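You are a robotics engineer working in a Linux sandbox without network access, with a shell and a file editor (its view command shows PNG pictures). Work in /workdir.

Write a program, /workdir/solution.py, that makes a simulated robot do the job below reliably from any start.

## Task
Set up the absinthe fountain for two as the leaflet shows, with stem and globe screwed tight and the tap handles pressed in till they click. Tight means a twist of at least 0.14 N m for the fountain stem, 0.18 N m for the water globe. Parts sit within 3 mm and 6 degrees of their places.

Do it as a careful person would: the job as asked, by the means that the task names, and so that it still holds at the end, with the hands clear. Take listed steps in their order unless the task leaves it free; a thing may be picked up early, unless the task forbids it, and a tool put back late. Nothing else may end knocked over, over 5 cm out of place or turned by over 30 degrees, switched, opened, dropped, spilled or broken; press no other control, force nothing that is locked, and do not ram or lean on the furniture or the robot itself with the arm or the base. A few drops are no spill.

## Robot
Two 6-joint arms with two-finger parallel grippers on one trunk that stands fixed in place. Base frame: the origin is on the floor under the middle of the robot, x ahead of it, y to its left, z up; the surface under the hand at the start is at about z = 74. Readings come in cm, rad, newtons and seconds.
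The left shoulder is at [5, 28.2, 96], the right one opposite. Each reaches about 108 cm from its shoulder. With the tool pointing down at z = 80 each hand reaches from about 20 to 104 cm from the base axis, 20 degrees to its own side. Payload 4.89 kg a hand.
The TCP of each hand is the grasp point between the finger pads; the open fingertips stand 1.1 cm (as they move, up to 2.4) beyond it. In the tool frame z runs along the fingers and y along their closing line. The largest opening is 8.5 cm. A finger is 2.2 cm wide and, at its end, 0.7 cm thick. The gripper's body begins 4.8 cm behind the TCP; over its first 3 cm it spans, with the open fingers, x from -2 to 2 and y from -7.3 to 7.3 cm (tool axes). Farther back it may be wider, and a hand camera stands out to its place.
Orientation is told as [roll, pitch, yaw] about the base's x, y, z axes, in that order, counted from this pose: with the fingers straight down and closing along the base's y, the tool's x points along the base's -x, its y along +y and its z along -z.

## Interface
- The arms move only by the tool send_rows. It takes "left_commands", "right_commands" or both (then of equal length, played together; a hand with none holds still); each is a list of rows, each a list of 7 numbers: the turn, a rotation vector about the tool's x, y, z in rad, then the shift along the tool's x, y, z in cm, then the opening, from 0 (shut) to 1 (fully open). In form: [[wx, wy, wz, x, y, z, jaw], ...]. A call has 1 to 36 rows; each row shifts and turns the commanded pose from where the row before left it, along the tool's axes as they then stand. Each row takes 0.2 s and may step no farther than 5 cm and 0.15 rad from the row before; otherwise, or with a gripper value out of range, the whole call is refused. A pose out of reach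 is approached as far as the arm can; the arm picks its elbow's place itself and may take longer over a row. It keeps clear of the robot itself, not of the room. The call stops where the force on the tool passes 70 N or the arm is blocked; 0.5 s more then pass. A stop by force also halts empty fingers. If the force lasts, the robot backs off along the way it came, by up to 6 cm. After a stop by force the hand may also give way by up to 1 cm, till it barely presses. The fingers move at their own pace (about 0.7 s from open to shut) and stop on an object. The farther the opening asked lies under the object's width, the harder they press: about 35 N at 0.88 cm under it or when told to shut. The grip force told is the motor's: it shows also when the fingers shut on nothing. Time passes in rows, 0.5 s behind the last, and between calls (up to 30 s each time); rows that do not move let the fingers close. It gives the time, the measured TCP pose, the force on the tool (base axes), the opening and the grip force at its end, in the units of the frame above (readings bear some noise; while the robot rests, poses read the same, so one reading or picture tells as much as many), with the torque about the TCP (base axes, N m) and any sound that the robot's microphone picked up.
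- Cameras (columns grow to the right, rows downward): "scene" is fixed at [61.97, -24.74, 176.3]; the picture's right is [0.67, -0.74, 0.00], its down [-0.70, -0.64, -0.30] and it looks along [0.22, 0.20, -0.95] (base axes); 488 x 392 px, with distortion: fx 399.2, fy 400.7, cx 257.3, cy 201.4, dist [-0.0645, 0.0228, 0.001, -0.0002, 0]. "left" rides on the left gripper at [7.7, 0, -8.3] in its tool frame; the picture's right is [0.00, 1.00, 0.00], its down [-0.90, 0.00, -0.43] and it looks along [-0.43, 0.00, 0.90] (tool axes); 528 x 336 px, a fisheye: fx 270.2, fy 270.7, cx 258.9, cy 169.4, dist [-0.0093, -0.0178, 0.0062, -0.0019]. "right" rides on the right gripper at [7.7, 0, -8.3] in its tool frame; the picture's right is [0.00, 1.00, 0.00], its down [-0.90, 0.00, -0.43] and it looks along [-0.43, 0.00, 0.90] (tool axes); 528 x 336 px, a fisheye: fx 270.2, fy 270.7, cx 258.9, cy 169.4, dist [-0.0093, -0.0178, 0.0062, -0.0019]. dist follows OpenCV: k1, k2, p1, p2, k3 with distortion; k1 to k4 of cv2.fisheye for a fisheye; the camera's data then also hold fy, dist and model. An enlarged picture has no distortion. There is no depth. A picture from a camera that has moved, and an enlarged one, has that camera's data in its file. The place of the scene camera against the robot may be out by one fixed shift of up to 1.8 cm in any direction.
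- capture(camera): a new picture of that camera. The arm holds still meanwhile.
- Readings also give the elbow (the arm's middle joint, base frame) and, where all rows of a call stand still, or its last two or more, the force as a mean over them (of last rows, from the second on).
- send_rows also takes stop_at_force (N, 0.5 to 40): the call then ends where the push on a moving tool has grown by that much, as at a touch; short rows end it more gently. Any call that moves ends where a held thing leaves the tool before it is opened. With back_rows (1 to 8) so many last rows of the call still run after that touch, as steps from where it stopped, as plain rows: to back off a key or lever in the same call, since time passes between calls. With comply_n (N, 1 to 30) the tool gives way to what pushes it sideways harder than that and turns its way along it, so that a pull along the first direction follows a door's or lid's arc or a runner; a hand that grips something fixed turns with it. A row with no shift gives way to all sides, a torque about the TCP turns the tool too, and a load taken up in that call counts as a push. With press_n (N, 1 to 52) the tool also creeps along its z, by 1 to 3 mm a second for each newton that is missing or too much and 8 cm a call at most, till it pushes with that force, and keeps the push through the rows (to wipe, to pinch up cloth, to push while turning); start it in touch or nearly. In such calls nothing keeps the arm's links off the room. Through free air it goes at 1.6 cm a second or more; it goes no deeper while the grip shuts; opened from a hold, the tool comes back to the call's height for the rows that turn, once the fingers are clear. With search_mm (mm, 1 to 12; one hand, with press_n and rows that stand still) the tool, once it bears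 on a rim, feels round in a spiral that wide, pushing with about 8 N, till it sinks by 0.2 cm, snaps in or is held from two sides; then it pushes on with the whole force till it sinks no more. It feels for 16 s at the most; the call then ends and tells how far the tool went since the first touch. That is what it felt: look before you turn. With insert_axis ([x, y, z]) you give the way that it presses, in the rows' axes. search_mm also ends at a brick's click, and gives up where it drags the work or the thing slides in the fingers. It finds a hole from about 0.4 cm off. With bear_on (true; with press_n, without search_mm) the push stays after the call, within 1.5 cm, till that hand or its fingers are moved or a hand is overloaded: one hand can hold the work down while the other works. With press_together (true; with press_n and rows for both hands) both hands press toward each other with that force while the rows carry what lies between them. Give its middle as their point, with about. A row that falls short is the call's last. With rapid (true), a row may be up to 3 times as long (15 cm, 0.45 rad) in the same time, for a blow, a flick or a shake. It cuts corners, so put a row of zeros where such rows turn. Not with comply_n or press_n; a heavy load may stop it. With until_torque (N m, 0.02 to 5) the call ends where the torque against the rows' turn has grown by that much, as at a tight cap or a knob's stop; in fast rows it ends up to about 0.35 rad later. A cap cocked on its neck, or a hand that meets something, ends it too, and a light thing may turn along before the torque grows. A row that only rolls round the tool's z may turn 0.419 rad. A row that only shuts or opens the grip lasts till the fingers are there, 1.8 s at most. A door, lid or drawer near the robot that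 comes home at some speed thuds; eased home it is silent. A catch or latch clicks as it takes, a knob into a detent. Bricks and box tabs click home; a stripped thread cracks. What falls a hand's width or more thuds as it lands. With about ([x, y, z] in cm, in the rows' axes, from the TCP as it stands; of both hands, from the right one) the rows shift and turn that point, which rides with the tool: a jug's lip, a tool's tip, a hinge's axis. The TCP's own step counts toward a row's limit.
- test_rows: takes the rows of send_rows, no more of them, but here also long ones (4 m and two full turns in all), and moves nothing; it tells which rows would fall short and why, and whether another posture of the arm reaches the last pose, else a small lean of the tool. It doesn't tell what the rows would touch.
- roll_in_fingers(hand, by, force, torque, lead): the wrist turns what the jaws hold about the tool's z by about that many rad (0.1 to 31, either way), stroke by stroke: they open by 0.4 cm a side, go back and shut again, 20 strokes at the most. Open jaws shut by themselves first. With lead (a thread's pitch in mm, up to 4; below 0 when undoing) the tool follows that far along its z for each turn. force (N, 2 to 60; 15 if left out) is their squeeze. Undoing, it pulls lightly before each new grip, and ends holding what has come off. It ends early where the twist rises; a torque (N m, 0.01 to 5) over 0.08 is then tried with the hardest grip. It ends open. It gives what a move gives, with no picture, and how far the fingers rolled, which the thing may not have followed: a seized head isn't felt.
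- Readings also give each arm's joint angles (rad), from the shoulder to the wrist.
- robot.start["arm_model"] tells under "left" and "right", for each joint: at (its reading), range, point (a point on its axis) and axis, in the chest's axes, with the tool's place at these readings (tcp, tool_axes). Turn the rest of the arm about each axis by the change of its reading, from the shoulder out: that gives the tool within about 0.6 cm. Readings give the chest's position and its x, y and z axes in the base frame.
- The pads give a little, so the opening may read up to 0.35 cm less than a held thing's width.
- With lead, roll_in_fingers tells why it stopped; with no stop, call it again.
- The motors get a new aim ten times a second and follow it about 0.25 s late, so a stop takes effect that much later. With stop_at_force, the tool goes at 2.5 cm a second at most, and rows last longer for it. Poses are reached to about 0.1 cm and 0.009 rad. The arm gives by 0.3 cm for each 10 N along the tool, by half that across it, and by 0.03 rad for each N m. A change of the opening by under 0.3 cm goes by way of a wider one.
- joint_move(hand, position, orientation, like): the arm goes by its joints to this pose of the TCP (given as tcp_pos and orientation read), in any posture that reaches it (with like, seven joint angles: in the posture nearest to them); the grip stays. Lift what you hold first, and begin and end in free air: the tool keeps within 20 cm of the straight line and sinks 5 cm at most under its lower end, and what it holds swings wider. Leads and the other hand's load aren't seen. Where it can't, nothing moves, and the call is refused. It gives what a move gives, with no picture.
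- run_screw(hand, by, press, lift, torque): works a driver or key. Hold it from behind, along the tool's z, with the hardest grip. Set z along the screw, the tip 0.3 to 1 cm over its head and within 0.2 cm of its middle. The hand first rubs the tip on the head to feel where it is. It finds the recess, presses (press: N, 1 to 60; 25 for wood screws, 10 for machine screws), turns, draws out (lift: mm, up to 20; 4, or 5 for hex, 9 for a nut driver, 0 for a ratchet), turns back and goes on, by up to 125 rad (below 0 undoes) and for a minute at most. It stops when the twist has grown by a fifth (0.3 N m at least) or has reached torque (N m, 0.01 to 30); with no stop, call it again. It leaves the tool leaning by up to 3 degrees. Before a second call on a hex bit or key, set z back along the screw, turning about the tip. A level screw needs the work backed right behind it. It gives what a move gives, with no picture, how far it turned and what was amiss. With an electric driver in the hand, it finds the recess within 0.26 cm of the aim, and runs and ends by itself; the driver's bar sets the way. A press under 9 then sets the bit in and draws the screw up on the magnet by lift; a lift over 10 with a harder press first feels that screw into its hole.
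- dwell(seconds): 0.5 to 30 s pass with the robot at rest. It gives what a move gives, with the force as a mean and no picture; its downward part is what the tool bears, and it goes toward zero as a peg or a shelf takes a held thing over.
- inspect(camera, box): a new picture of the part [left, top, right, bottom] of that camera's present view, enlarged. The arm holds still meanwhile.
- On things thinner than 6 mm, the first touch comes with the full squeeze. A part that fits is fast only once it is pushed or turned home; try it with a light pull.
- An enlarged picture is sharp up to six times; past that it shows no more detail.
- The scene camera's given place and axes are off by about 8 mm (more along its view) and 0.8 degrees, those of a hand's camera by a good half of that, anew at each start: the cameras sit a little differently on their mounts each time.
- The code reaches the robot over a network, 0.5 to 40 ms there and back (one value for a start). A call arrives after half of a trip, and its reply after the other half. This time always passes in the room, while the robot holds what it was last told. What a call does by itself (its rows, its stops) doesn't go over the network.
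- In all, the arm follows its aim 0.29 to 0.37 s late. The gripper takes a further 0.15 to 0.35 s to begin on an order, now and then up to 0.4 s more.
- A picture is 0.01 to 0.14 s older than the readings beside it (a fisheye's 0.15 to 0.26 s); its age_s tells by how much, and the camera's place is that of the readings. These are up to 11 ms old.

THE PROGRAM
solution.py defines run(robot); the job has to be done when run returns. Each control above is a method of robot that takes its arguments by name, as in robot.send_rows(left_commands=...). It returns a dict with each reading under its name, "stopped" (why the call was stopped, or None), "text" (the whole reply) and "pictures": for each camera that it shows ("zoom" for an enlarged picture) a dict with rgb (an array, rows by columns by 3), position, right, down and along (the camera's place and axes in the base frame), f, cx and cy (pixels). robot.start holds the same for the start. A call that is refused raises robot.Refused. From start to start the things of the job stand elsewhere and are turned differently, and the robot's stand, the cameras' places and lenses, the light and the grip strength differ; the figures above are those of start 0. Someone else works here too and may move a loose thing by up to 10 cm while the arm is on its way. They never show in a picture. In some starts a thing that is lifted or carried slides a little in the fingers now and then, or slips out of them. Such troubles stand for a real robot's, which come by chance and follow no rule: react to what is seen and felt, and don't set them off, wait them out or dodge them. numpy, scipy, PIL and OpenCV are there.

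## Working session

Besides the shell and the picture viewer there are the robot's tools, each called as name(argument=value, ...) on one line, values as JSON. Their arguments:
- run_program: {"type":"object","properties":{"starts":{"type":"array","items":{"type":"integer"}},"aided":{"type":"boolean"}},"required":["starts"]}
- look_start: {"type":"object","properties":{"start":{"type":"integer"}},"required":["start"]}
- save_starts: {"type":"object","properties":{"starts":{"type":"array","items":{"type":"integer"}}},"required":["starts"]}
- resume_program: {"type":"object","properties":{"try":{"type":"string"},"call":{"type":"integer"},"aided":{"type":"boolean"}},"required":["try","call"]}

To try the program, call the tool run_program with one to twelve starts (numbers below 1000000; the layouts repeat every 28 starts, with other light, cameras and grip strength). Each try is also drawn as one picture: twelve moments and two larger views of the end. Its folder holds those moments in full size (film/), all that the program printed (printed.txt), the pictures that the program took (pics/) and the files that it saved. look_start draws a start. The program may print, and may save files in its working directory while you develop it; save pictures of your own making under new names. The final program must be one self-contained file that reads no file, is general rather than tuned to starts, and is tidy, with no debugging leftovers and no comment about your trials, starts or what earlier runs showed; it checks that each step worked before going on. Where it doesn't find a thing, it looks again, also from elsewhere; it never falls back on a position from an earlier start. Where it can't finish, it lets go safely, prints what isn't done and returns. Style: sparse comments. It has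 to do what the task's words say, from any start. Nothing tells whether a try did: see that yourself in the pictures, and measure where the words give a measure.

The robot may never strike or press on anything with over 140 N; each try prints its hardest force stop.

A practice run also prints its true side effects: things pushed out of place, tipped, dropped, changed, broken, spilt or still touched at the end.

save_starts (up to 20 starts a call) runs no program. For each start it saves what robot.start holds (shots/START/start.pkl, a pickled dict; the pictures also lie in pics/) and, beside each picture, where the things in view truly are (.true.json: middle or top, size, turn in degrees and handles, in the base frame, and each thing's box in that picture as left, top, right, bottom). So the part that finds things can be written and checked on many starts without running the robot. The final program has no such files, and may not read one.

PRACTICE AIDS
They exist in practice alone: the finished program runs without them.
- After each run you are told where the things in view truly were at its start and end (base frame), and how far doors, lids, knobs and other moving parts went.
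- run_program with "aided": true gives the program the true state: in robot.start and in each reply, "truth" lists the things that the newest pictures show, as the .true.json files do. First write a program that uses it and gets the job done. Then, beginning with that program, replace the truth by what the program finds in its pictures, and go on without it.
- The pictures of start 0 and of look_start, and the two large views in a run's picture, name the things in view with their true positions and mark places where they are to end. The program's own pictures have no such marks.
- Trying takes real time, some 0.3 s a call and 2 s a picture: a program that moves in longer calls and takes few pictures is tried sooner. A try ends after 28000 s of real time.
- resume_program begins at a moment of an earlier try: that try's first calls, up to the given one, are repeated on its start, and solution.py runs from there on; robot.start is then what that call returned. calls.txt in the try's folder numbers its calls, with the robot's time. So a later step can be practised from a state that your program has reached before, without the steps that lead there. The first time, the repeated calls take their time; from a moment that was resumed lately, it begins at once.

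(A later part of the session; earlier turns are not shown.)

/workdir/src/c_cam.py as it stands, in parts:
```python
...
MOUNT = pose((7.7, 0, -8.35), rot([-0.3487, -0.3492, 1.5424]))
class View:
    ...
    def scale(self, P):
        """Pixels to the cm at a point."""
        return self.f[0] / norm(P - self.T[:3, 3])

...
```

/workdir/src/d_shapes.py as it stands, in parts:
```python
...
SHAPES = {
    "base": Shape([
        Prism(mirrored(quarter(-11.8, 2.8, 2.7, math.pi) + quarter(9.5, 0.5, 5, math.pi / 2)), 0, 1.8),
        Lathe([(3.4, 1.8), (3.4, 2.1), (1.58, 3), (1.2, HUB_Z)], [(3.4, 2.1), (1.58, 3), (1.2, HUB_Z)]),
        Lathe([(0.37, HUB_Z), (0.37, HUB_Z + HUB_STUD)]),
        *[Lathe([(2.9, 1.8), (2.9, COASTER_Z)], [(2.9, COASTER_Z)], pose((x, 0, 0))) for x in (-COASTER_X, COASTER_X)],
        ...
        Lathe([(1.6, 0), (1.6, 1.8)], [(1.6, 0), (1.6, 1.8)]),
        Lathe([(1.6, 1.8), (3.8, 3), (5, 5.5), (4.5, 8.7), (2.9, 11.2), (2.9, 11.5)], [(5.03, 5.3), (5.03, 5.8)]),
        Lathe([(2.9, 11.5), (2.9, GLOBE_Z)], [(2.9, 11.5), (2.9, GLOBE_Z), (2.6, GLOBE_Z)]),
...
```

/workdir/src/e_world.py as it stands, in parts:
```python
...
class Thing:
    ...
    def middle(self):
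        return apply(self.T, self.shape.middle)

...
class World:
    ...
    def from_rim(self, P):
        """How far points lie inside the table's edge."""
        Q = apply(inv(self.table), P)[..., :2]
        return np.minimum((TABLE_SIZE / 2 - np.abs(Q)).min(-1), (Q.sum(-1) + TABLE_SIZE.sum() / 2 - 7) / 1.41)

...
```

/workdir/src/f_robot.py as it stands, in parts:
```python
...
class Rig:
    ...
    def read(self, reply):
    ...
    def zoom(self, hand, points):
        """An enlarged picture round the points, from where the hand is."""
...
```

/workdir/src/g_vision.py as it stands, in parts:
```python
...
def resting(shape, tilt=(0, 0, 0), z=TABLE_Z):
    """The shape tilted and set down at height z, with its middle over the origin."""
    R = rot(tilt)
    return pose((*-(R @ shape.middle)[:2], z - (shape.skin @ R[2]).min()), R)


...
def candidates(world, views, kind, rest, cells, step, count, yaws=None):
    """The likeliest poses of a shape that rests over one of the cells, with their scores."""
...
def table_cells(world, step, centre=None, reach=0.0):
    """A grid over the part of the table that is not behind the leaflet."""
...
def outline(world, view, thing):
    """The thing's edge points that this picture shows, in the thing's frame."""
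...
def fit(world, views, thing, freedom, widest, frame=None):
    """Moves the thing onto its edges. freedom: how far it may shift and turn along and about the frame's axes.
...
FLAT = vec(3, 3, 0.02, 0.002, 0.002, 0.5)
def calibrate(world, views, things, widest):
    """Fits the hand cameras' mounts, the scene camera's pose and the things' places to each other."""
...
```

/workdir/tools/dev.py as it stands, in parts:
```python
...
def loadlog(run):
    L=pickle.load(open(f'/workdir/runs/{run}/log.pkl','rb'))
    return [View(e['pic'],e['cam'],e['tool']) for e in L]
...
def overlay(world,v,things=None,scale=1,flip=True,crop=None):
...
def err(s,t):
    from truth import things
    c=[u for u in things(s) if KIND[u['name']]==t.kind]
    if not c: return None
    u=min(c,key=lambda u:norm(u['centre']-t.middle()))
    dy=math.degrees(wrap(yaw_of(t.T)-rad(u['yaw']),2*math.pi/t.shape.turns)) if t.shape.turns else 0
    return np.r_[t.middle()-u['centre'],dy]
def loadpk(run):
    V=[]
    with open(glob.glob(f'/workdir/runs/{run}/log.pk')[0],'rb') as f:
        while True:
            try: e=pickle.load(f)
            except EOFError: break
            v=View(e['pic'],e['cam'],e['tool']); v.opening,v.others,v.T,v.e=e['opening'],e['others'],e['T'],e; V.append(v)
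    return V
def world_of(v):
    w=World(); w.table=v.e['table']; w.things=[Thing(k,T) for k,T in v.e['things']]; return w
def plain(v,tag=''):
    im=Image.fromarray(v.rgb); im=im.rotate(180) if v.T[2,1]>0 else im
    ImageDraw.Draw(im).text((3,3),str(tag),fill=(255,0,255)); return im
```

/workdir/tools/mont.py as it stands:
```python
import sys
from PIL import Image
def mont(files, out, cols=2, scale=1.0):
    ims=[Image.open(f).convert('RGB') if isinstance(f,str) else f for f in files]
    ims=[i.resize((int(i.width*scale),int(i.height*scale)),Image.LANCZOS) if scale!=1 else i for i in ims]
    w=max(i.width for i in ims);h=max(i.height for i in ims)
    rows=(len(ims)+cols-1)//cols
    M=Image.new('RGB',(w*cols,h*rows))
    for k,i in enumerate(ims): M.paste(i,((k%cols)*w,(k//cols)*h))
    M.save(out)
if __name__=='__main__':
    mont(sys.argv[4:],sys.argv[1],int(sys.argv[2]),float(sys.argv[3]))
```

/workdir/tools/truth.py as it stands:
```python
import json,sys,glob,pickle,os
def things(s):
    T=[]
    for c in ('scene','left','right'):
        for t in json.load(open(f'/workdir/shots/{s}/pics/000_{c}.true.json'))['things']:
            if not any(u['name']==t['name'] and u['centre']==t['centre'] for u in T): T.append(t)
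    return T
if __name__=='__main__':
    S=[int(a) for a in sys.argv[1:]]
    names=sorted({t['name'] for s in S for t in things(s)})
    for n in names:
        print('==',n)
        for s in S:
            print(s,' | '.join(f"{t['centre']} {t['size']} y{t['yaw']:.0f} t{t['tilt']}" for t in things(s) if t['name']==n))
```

View /workdir/view/g1.png

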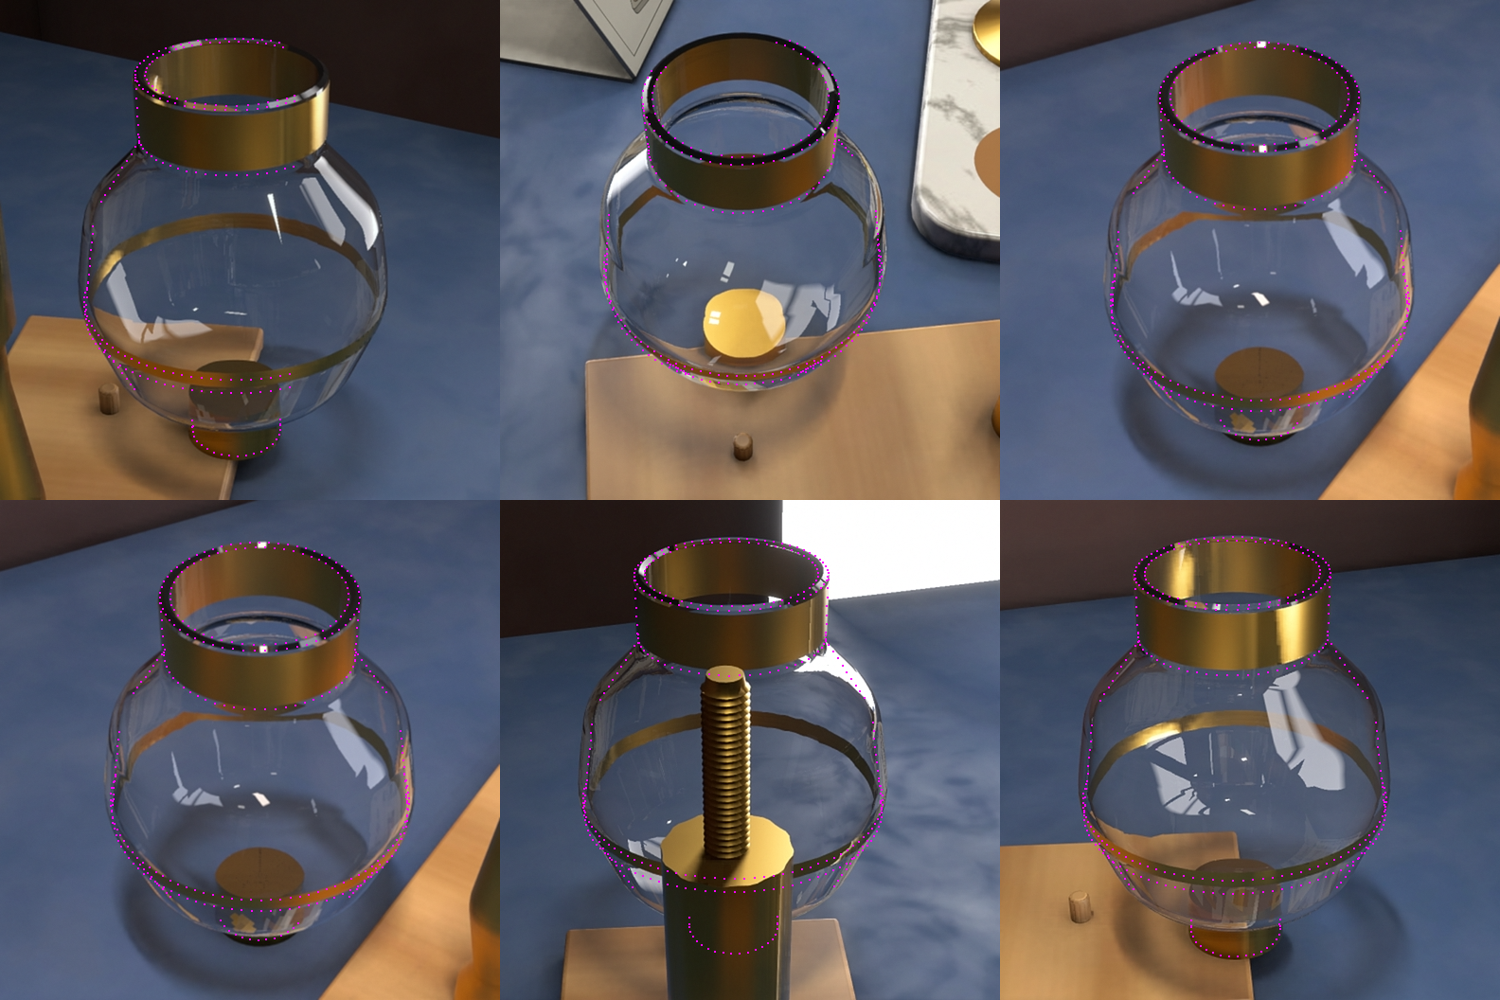

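```bash
cd /workdir; sed -i 's/Lathe(\[(1.6, 1.8), (3.8, 3), (5, 5.5), (4.5, 8.7), (2.9, 11.2), (2.9, 11.5)\], \[(5.03, 5.3), (5.03, 5.8)\])/Lathe([(1.6, 1.8), (3.9, 3), (5, 5.4), (4.72, 8.5), (3.05, 11.1), (2.9, 11.5)], [(5.03, 5.2), (5.03, 5.7)])/' src/d_shapes.py
cat > /tmp/g2.py <<'E'
exec(open('/workdir/tools/dev.py').read())
from truth import things
for s in (0,10,17): print([u for u in things(s) if u['name']=='water globe'])
V=loadlog('004_start0'); v=V[1]; print(v.size)
im=plain(v); im=im.resize((im.width*2,im.height*2),Image.LANCZOS); im.save('/workdir/view/leaf.png')
print(things(1)[0]); print(json.load(open('/workdir/shots/1/pics/000_scene.true.json')).keys())
E
export OMP_NUM_THREADS=1; timeout 200 python3 /tmp/g2.py; timeout 300 python3 /tmp/ev1.py 0 3 17
```

```text
[{'name': 'water globe', 'centre': [97.1, 23.8, 79.3], 'size': [10.2, 10.0, 13.5], 'yaw': 93.0, 'tilt': 54, 'foot_top_z': [71.3, 87.3], 'box': [193, 74, 234, 126]}]
[{'name': 'water globe', 'centre': [105.9, 30.3, 79.0], 'size': [10.2, 10.0, 13.5], 'yaw': -141.0, 'tilt': 71, 'foot_top_z': [71.1, 86.9], 'box': [226, 140, 267, 179]}]
[{'name': 'water globe', 'centre': [102.9, 28.1, 79.0], 'size': [10.2, 10.0, 13.5], 'yaw': 97.0, 'tilt': 71, 'foot_top_z': [70.8, 87.2], 'box': [180, 69, 219, 125]}]
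[528. 528.]
{'name': 'fountain base', 'centre': [88.3, 12.5, 76.6], 'size': [29.0, 11.0, 5.2], 'yaw': 99.0, 'tilt': 0, 'foot_top_z': [74.0, 79.2], 'box': [192, 196, 307, 237]}
dict_keys(['time_s', 'things'])
0: leaflet 0.43/0.71 0.25/0.40 0.17/0.38 None 1.4s base 0.44/0.67 0.39/0.53 0.18/0.38 [ 0.417 -0.193 -0.017  0.117] 3.1s
   board 1.2+0.4s 0.65/0.88 e-1.00 | 0.65/0.88 e-1.00
   drying  1.7+0.3s 0.63/0.72 e0.06 | 0.32/0.54 e8.99
   basket 0.6+0.3s 0.55/0.69 e0.11 | 0.18/0.20 e36.05
   lid 0.4+0.3s 0.56/0.64 e0.03 | 0.18/0.29 e23.68
   stem 0.3+0.3s 0.53/0.61 e0.14 | 0.16/0.22 e47.22
   glass 1.1+0.4s 0.37/0.41 e0.09 | 0.26/0.43 e0.16 | 0.20/0.21 e15.35
   spoon 3.8+0.4s 0.45/0.45 e0.11 | 0.31/0.53 e40.03 | 0.25/0.46 e35.79
   spoon r 1.1+0.5s 0.36/0.48 e0.08 | 0.18/0.31 e53.54
   bar 4.6+0.6s 0.51/0.55 e0.08 | 0.14/0.27 e44.05
   globe 9.4+0.4s 0.34/0.61 e0.27 | 0.26/0.52 e0.28
   sugar 1.7+0.3s 0.42/0.44 e0.05 | 0.32/0.29 e21.33 | 0.21/0.27 e18.70
   handle 3.5+0.6s 0.44/0.45 e0.04 | 0.40/0.41 e0.17 | 0.25/0.25 e35.78
3: leaflet 0.55/0.69 0.32/0.38 0.18/0.40 None 1.5s base 0.57/0.83 0.50/0.78 0.26/0.42 [ 0.094  0.16  -0.037 -0.066] 2.9s
   board 1.2+0.6s 0.57/0.82 e-1.00 | 0.57/0.80 e-1.00
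   drying  2.0+0.4s 0.65/0.74 e0.08 | 0.36/0.52 e19.63
   basket 0.6+0.4s 0.55/0.63 e0.09 | 0.18/0.22 e37.51
   lid 0.5+0.5s 0.56/0.66 e0.06 | 0.22/0.31 e15.03
   stem 0.4+0.4s 0.54/0.60 e0.09 | 0.15/0.19 e39.98
   glass 1.1+0.6s 0.40/0.50 e0.18 | 0.33/0.45 e0.14 | 0.15/0.23 e47.31
   spoon 4.0+0.4s 0.49/0.47 e0.12 | 0.34/0.47 e101.05 | 0.32/0.46 e98.87
   spoon r 0.7+0.7s 0.39/0.47 e0.21 | 0.23/0.31 e41.59
   bar 3.2+0.9s 0.54/0.49 e0.17 | 0.21/0.29 e49.66
   globe 9.4+0.9s 0.41/0.70 e0.22 | 0.28/0.61 e1.24
   sugar 2.2+0.5s 0.46/0.48 e0.08 | 0.33/0.44 e0.05 | 0.31/0.29 e73.04
   handle 3.1+0.7s 0.42/0.40 e0.13 | 0.45/0.34 e0.17 | 0.26/0.26 e18.01
17: leaflet 0.48/0.67 0.27/0.48 0.17/0.40 None 1.7s base 0.55/0.77 0.47/0.69 0.21/0.42 [ 0.049 -0.212  0.029 -0.55 ] 3.3s
   board 1.2+0.6s 0.62/0.85 e0.10 | 0.62/0.80 e0.11
   drying  1.7+0.3s 0.66/0.78 e0.10 | 0.36/0.53 e11.86
   basket 0.5+0.4s 0.55/0.66 e0.08 | 0.16/0.25 e50.91
   lid 0.4+0.5s 0.57/0.64 e0.09 | 0.20/0.28 e13.08
   stem 0.4+0.4s 0.55/0.54 e0.15 | 0.14/0.19 e46.99
   glass 1.1+0.5s 0.42/0.41 e0.02 | 0.30/0.24 e0.18 | 0.15/0.20 e27.25
   spoon 3.7+0.6s 0.51/0.51 e0.12 | 0.50/0.51 e0.15 | 0.29/0.31 e1.25
   spoon r 0.7+0.6s 0.38/0.47 e-1.00 | 0.25/0.17 e-1.00
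   bar 3.1+1.0s 0.56/0.60 e0.08 | 0.21/0.23 e40.91
   globe 7.9+0.6s 0.40/0.60 e0.17 | 0.22/0.46 e0.44
   sugar 2.1+0.5s 0.43/0.49 e0.07 | 0.42/0.47 e0.02 | 0.30/0.29 e22.33
   handle 2.7+0.4s 0.44/0.37 e0.21 | 0.42/0.37 e0.18 | 0.22/0.26 e63.11
```

View /workdir/view/leaf.png

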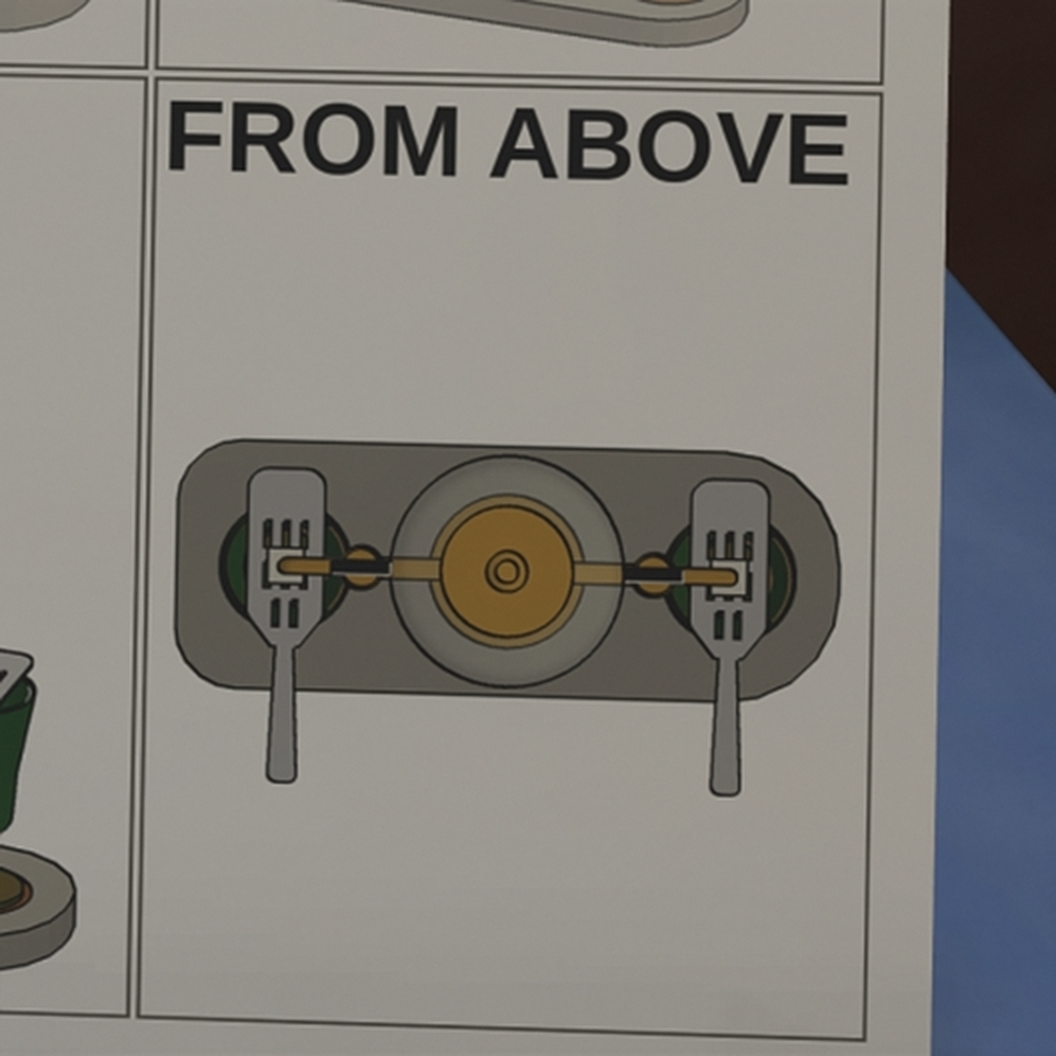

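```bash
cd /workdir; cat > /tmp/g2.py <<'E'
exec(open('/workdir/tools/dev.py').read())
ims=[]
for run in ('002_start0','003_start0','004_start0'):
    try:
        V=loadlog(run)
    except Exception as e: print(run,e); continue
    print(run,len(V))
    ims+=[plain(v,f'{run[:3]}:{k}').resize((200,200)) for k,v in enumerate(V[:16])]
W=Image.new('RGB',(1600,200*((len(ims)+7)//8)))
for k,im in enumerate(ims): W.paste(im,(k%8*200,k//8*200))
W.save('/workdir/view/leaf.png')
E
timeout 100 python3 /tmp/g2.py; ls view | head -80; ls runs/002_start0 runs/002_start0/pics | head -40
```

```text
002_start0 [Errno 2] No such file or directory: '/workdir/runs/002_start0/log.pkl'
003_start0 [Errno 2] No such file or directory: '/workdir/runs/003_start0/log.pkl'
004_start0 31
a.png
b.png
c.png
g1.png
leaf.png
runs/002_start0:
calls.txt
film
film.png
pics
printed.txt
solution.py

runs/002_start0/pics:
000_left.json
000_left.png
000_right.json
000_right.png
000_scene.json
000_scene.png
001_zoom.json
001_zoom.png
002_zoom.json
002_zoom.png
003_zoom.json
003_zoom.png
004_zoom.json
004_zoom.png
005_zoom.json
005_zoom.png
006_zoom.json
006_zoom.png
007_zoom.json
007_zoom.png
008_zoom.json
008_zoom.png
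009_zoom.json
009_zoom.png
```

```bash
cd /workdir; python3 - <<'E'
from PIL import Image
import glob
fs=sorted(glob.glob('runs/002_start0/pics/*zoom.png'))+sorted(glob.glob('runs/003_start0/pics/*zoom.png'))
print(len(fs))
fs=fs[:24]
W=Image.new('RGB',(1600,200*((len(fs)+7)//8)))
for k,f in enumerate(fs): W.paste(Image.open(f).resize((200,200)),(k%8*200,k//8*200))
W.save('view/leaf.png')
E
```

```text
9
```

View /workdir/view/leaf.png

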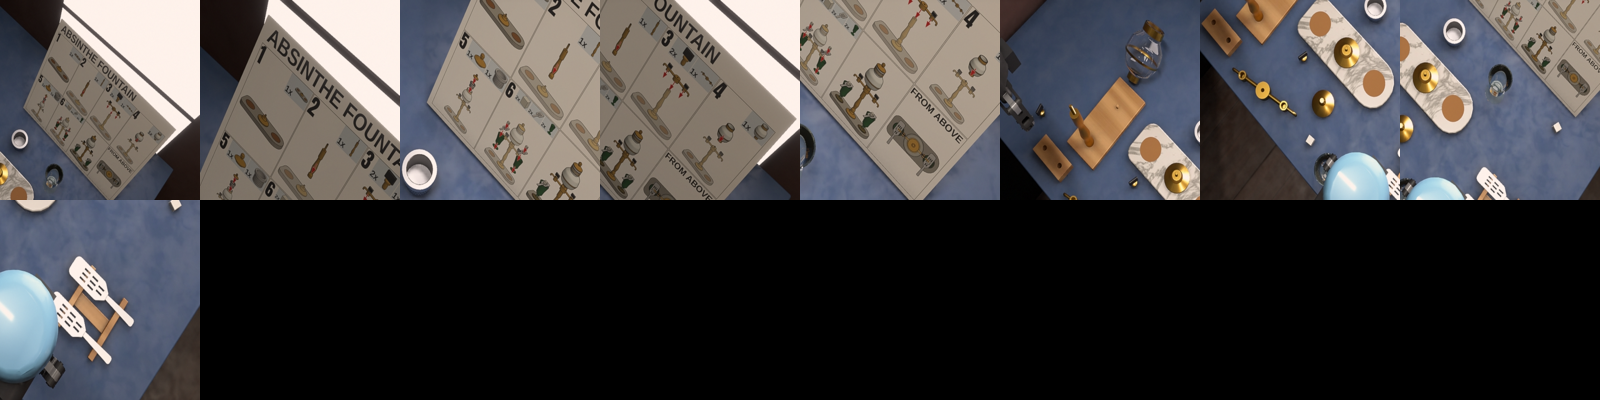

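```bash
cd /workdir
cat > /tmp/g3.py <<'E'
exec(open('/workdir/tools/dev.py').read())
ims=[]
for s in (0,3):
  V=loadpk(f'0[01][09]_start{s}'); w=world_of(V[23]); 
  for v in V:
    if v.tool is not None: v.T=v.tool@V[23].e.get('x',MOUNT)
  calibrate(w,V[:6]+V[7:23],w.things[1:],0.8)
  H=V[:6]+[V[k] for k in (7,13,15,21)]
  C=candidates(w,H,'spoon',resting(SHAPES['spoon'],z=75.2),table_cells(w,.6),.6,5)
  for sc,T in C:
    th=Thing('spoon',T); q=fit(w,H,th,FLAT,.3); print(s,round(sc,2),round(q,2),th.middle(),err(s,th),w.from_rim(th.middle()))
    v=max(H,key=lambda v:len(outline(w,v,th)[0])*v.scale(th.middle()))
    ims.append(overlay(w,v,[th],3,crop=th).resize((300,300)))
W=Image.new('RGB',(1500,600))
for k,im in enumerate(ims): W.paste(im,(k%5*300,k//5*300))
W.save('/workdir/view/a.png')
E
export OMP_NUM_THREADS=1; timeout 200 python3 /tmp/g3.py
```

```text
0 0.42 0.0 [124.155  54.412  75.2  ] [45.955 86.612 -0.1   20.552] 2.799999999999997
0 0.39 0.27 [103.521 -30.052  75.195] [25.321  2.148 -0.105 -6.273] 17.188992825798756
0 0.38 0.45 [ 78.168 -32.246  75.209] [-0.032 -0.046 -0.091 -0.311] 14.552797862212174
0 0.37 0.46 [ 71.368 -32.577  75.204] [-0.032 -0.077 -0.096 -0.14 ] 14.102787437647343
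0 0.35 0.3 [103.692 -27.295  75.195] [ 25.492   4.905  -0.105 172.592] 19.947633249130604
3 0.45 0.13 [119.043  56.797  75.2  ] [  48.243   87.997   -0.1   -112.62 ] 2.705044083778944
3 0.44 0.0 [124.151  54.212  75.2  ] [53.351 85.412 -0.1   11.552] 2.799999999999983
3 0.43 0.49 [ 70.808 -31.275  75.21 ] [ 0.008 -0.075 -0.09   0.408] 14.395293603932892
3 0.39 0.17 [115.418  57.046  75.198] [  44.618   88.246   -0.102 -107.791] 2.5189438352583693
3 0.38 0.26 [116.374  56.793  75.198] [45.574 87.993 -0.102 68.372] 2.7548878973909936
```

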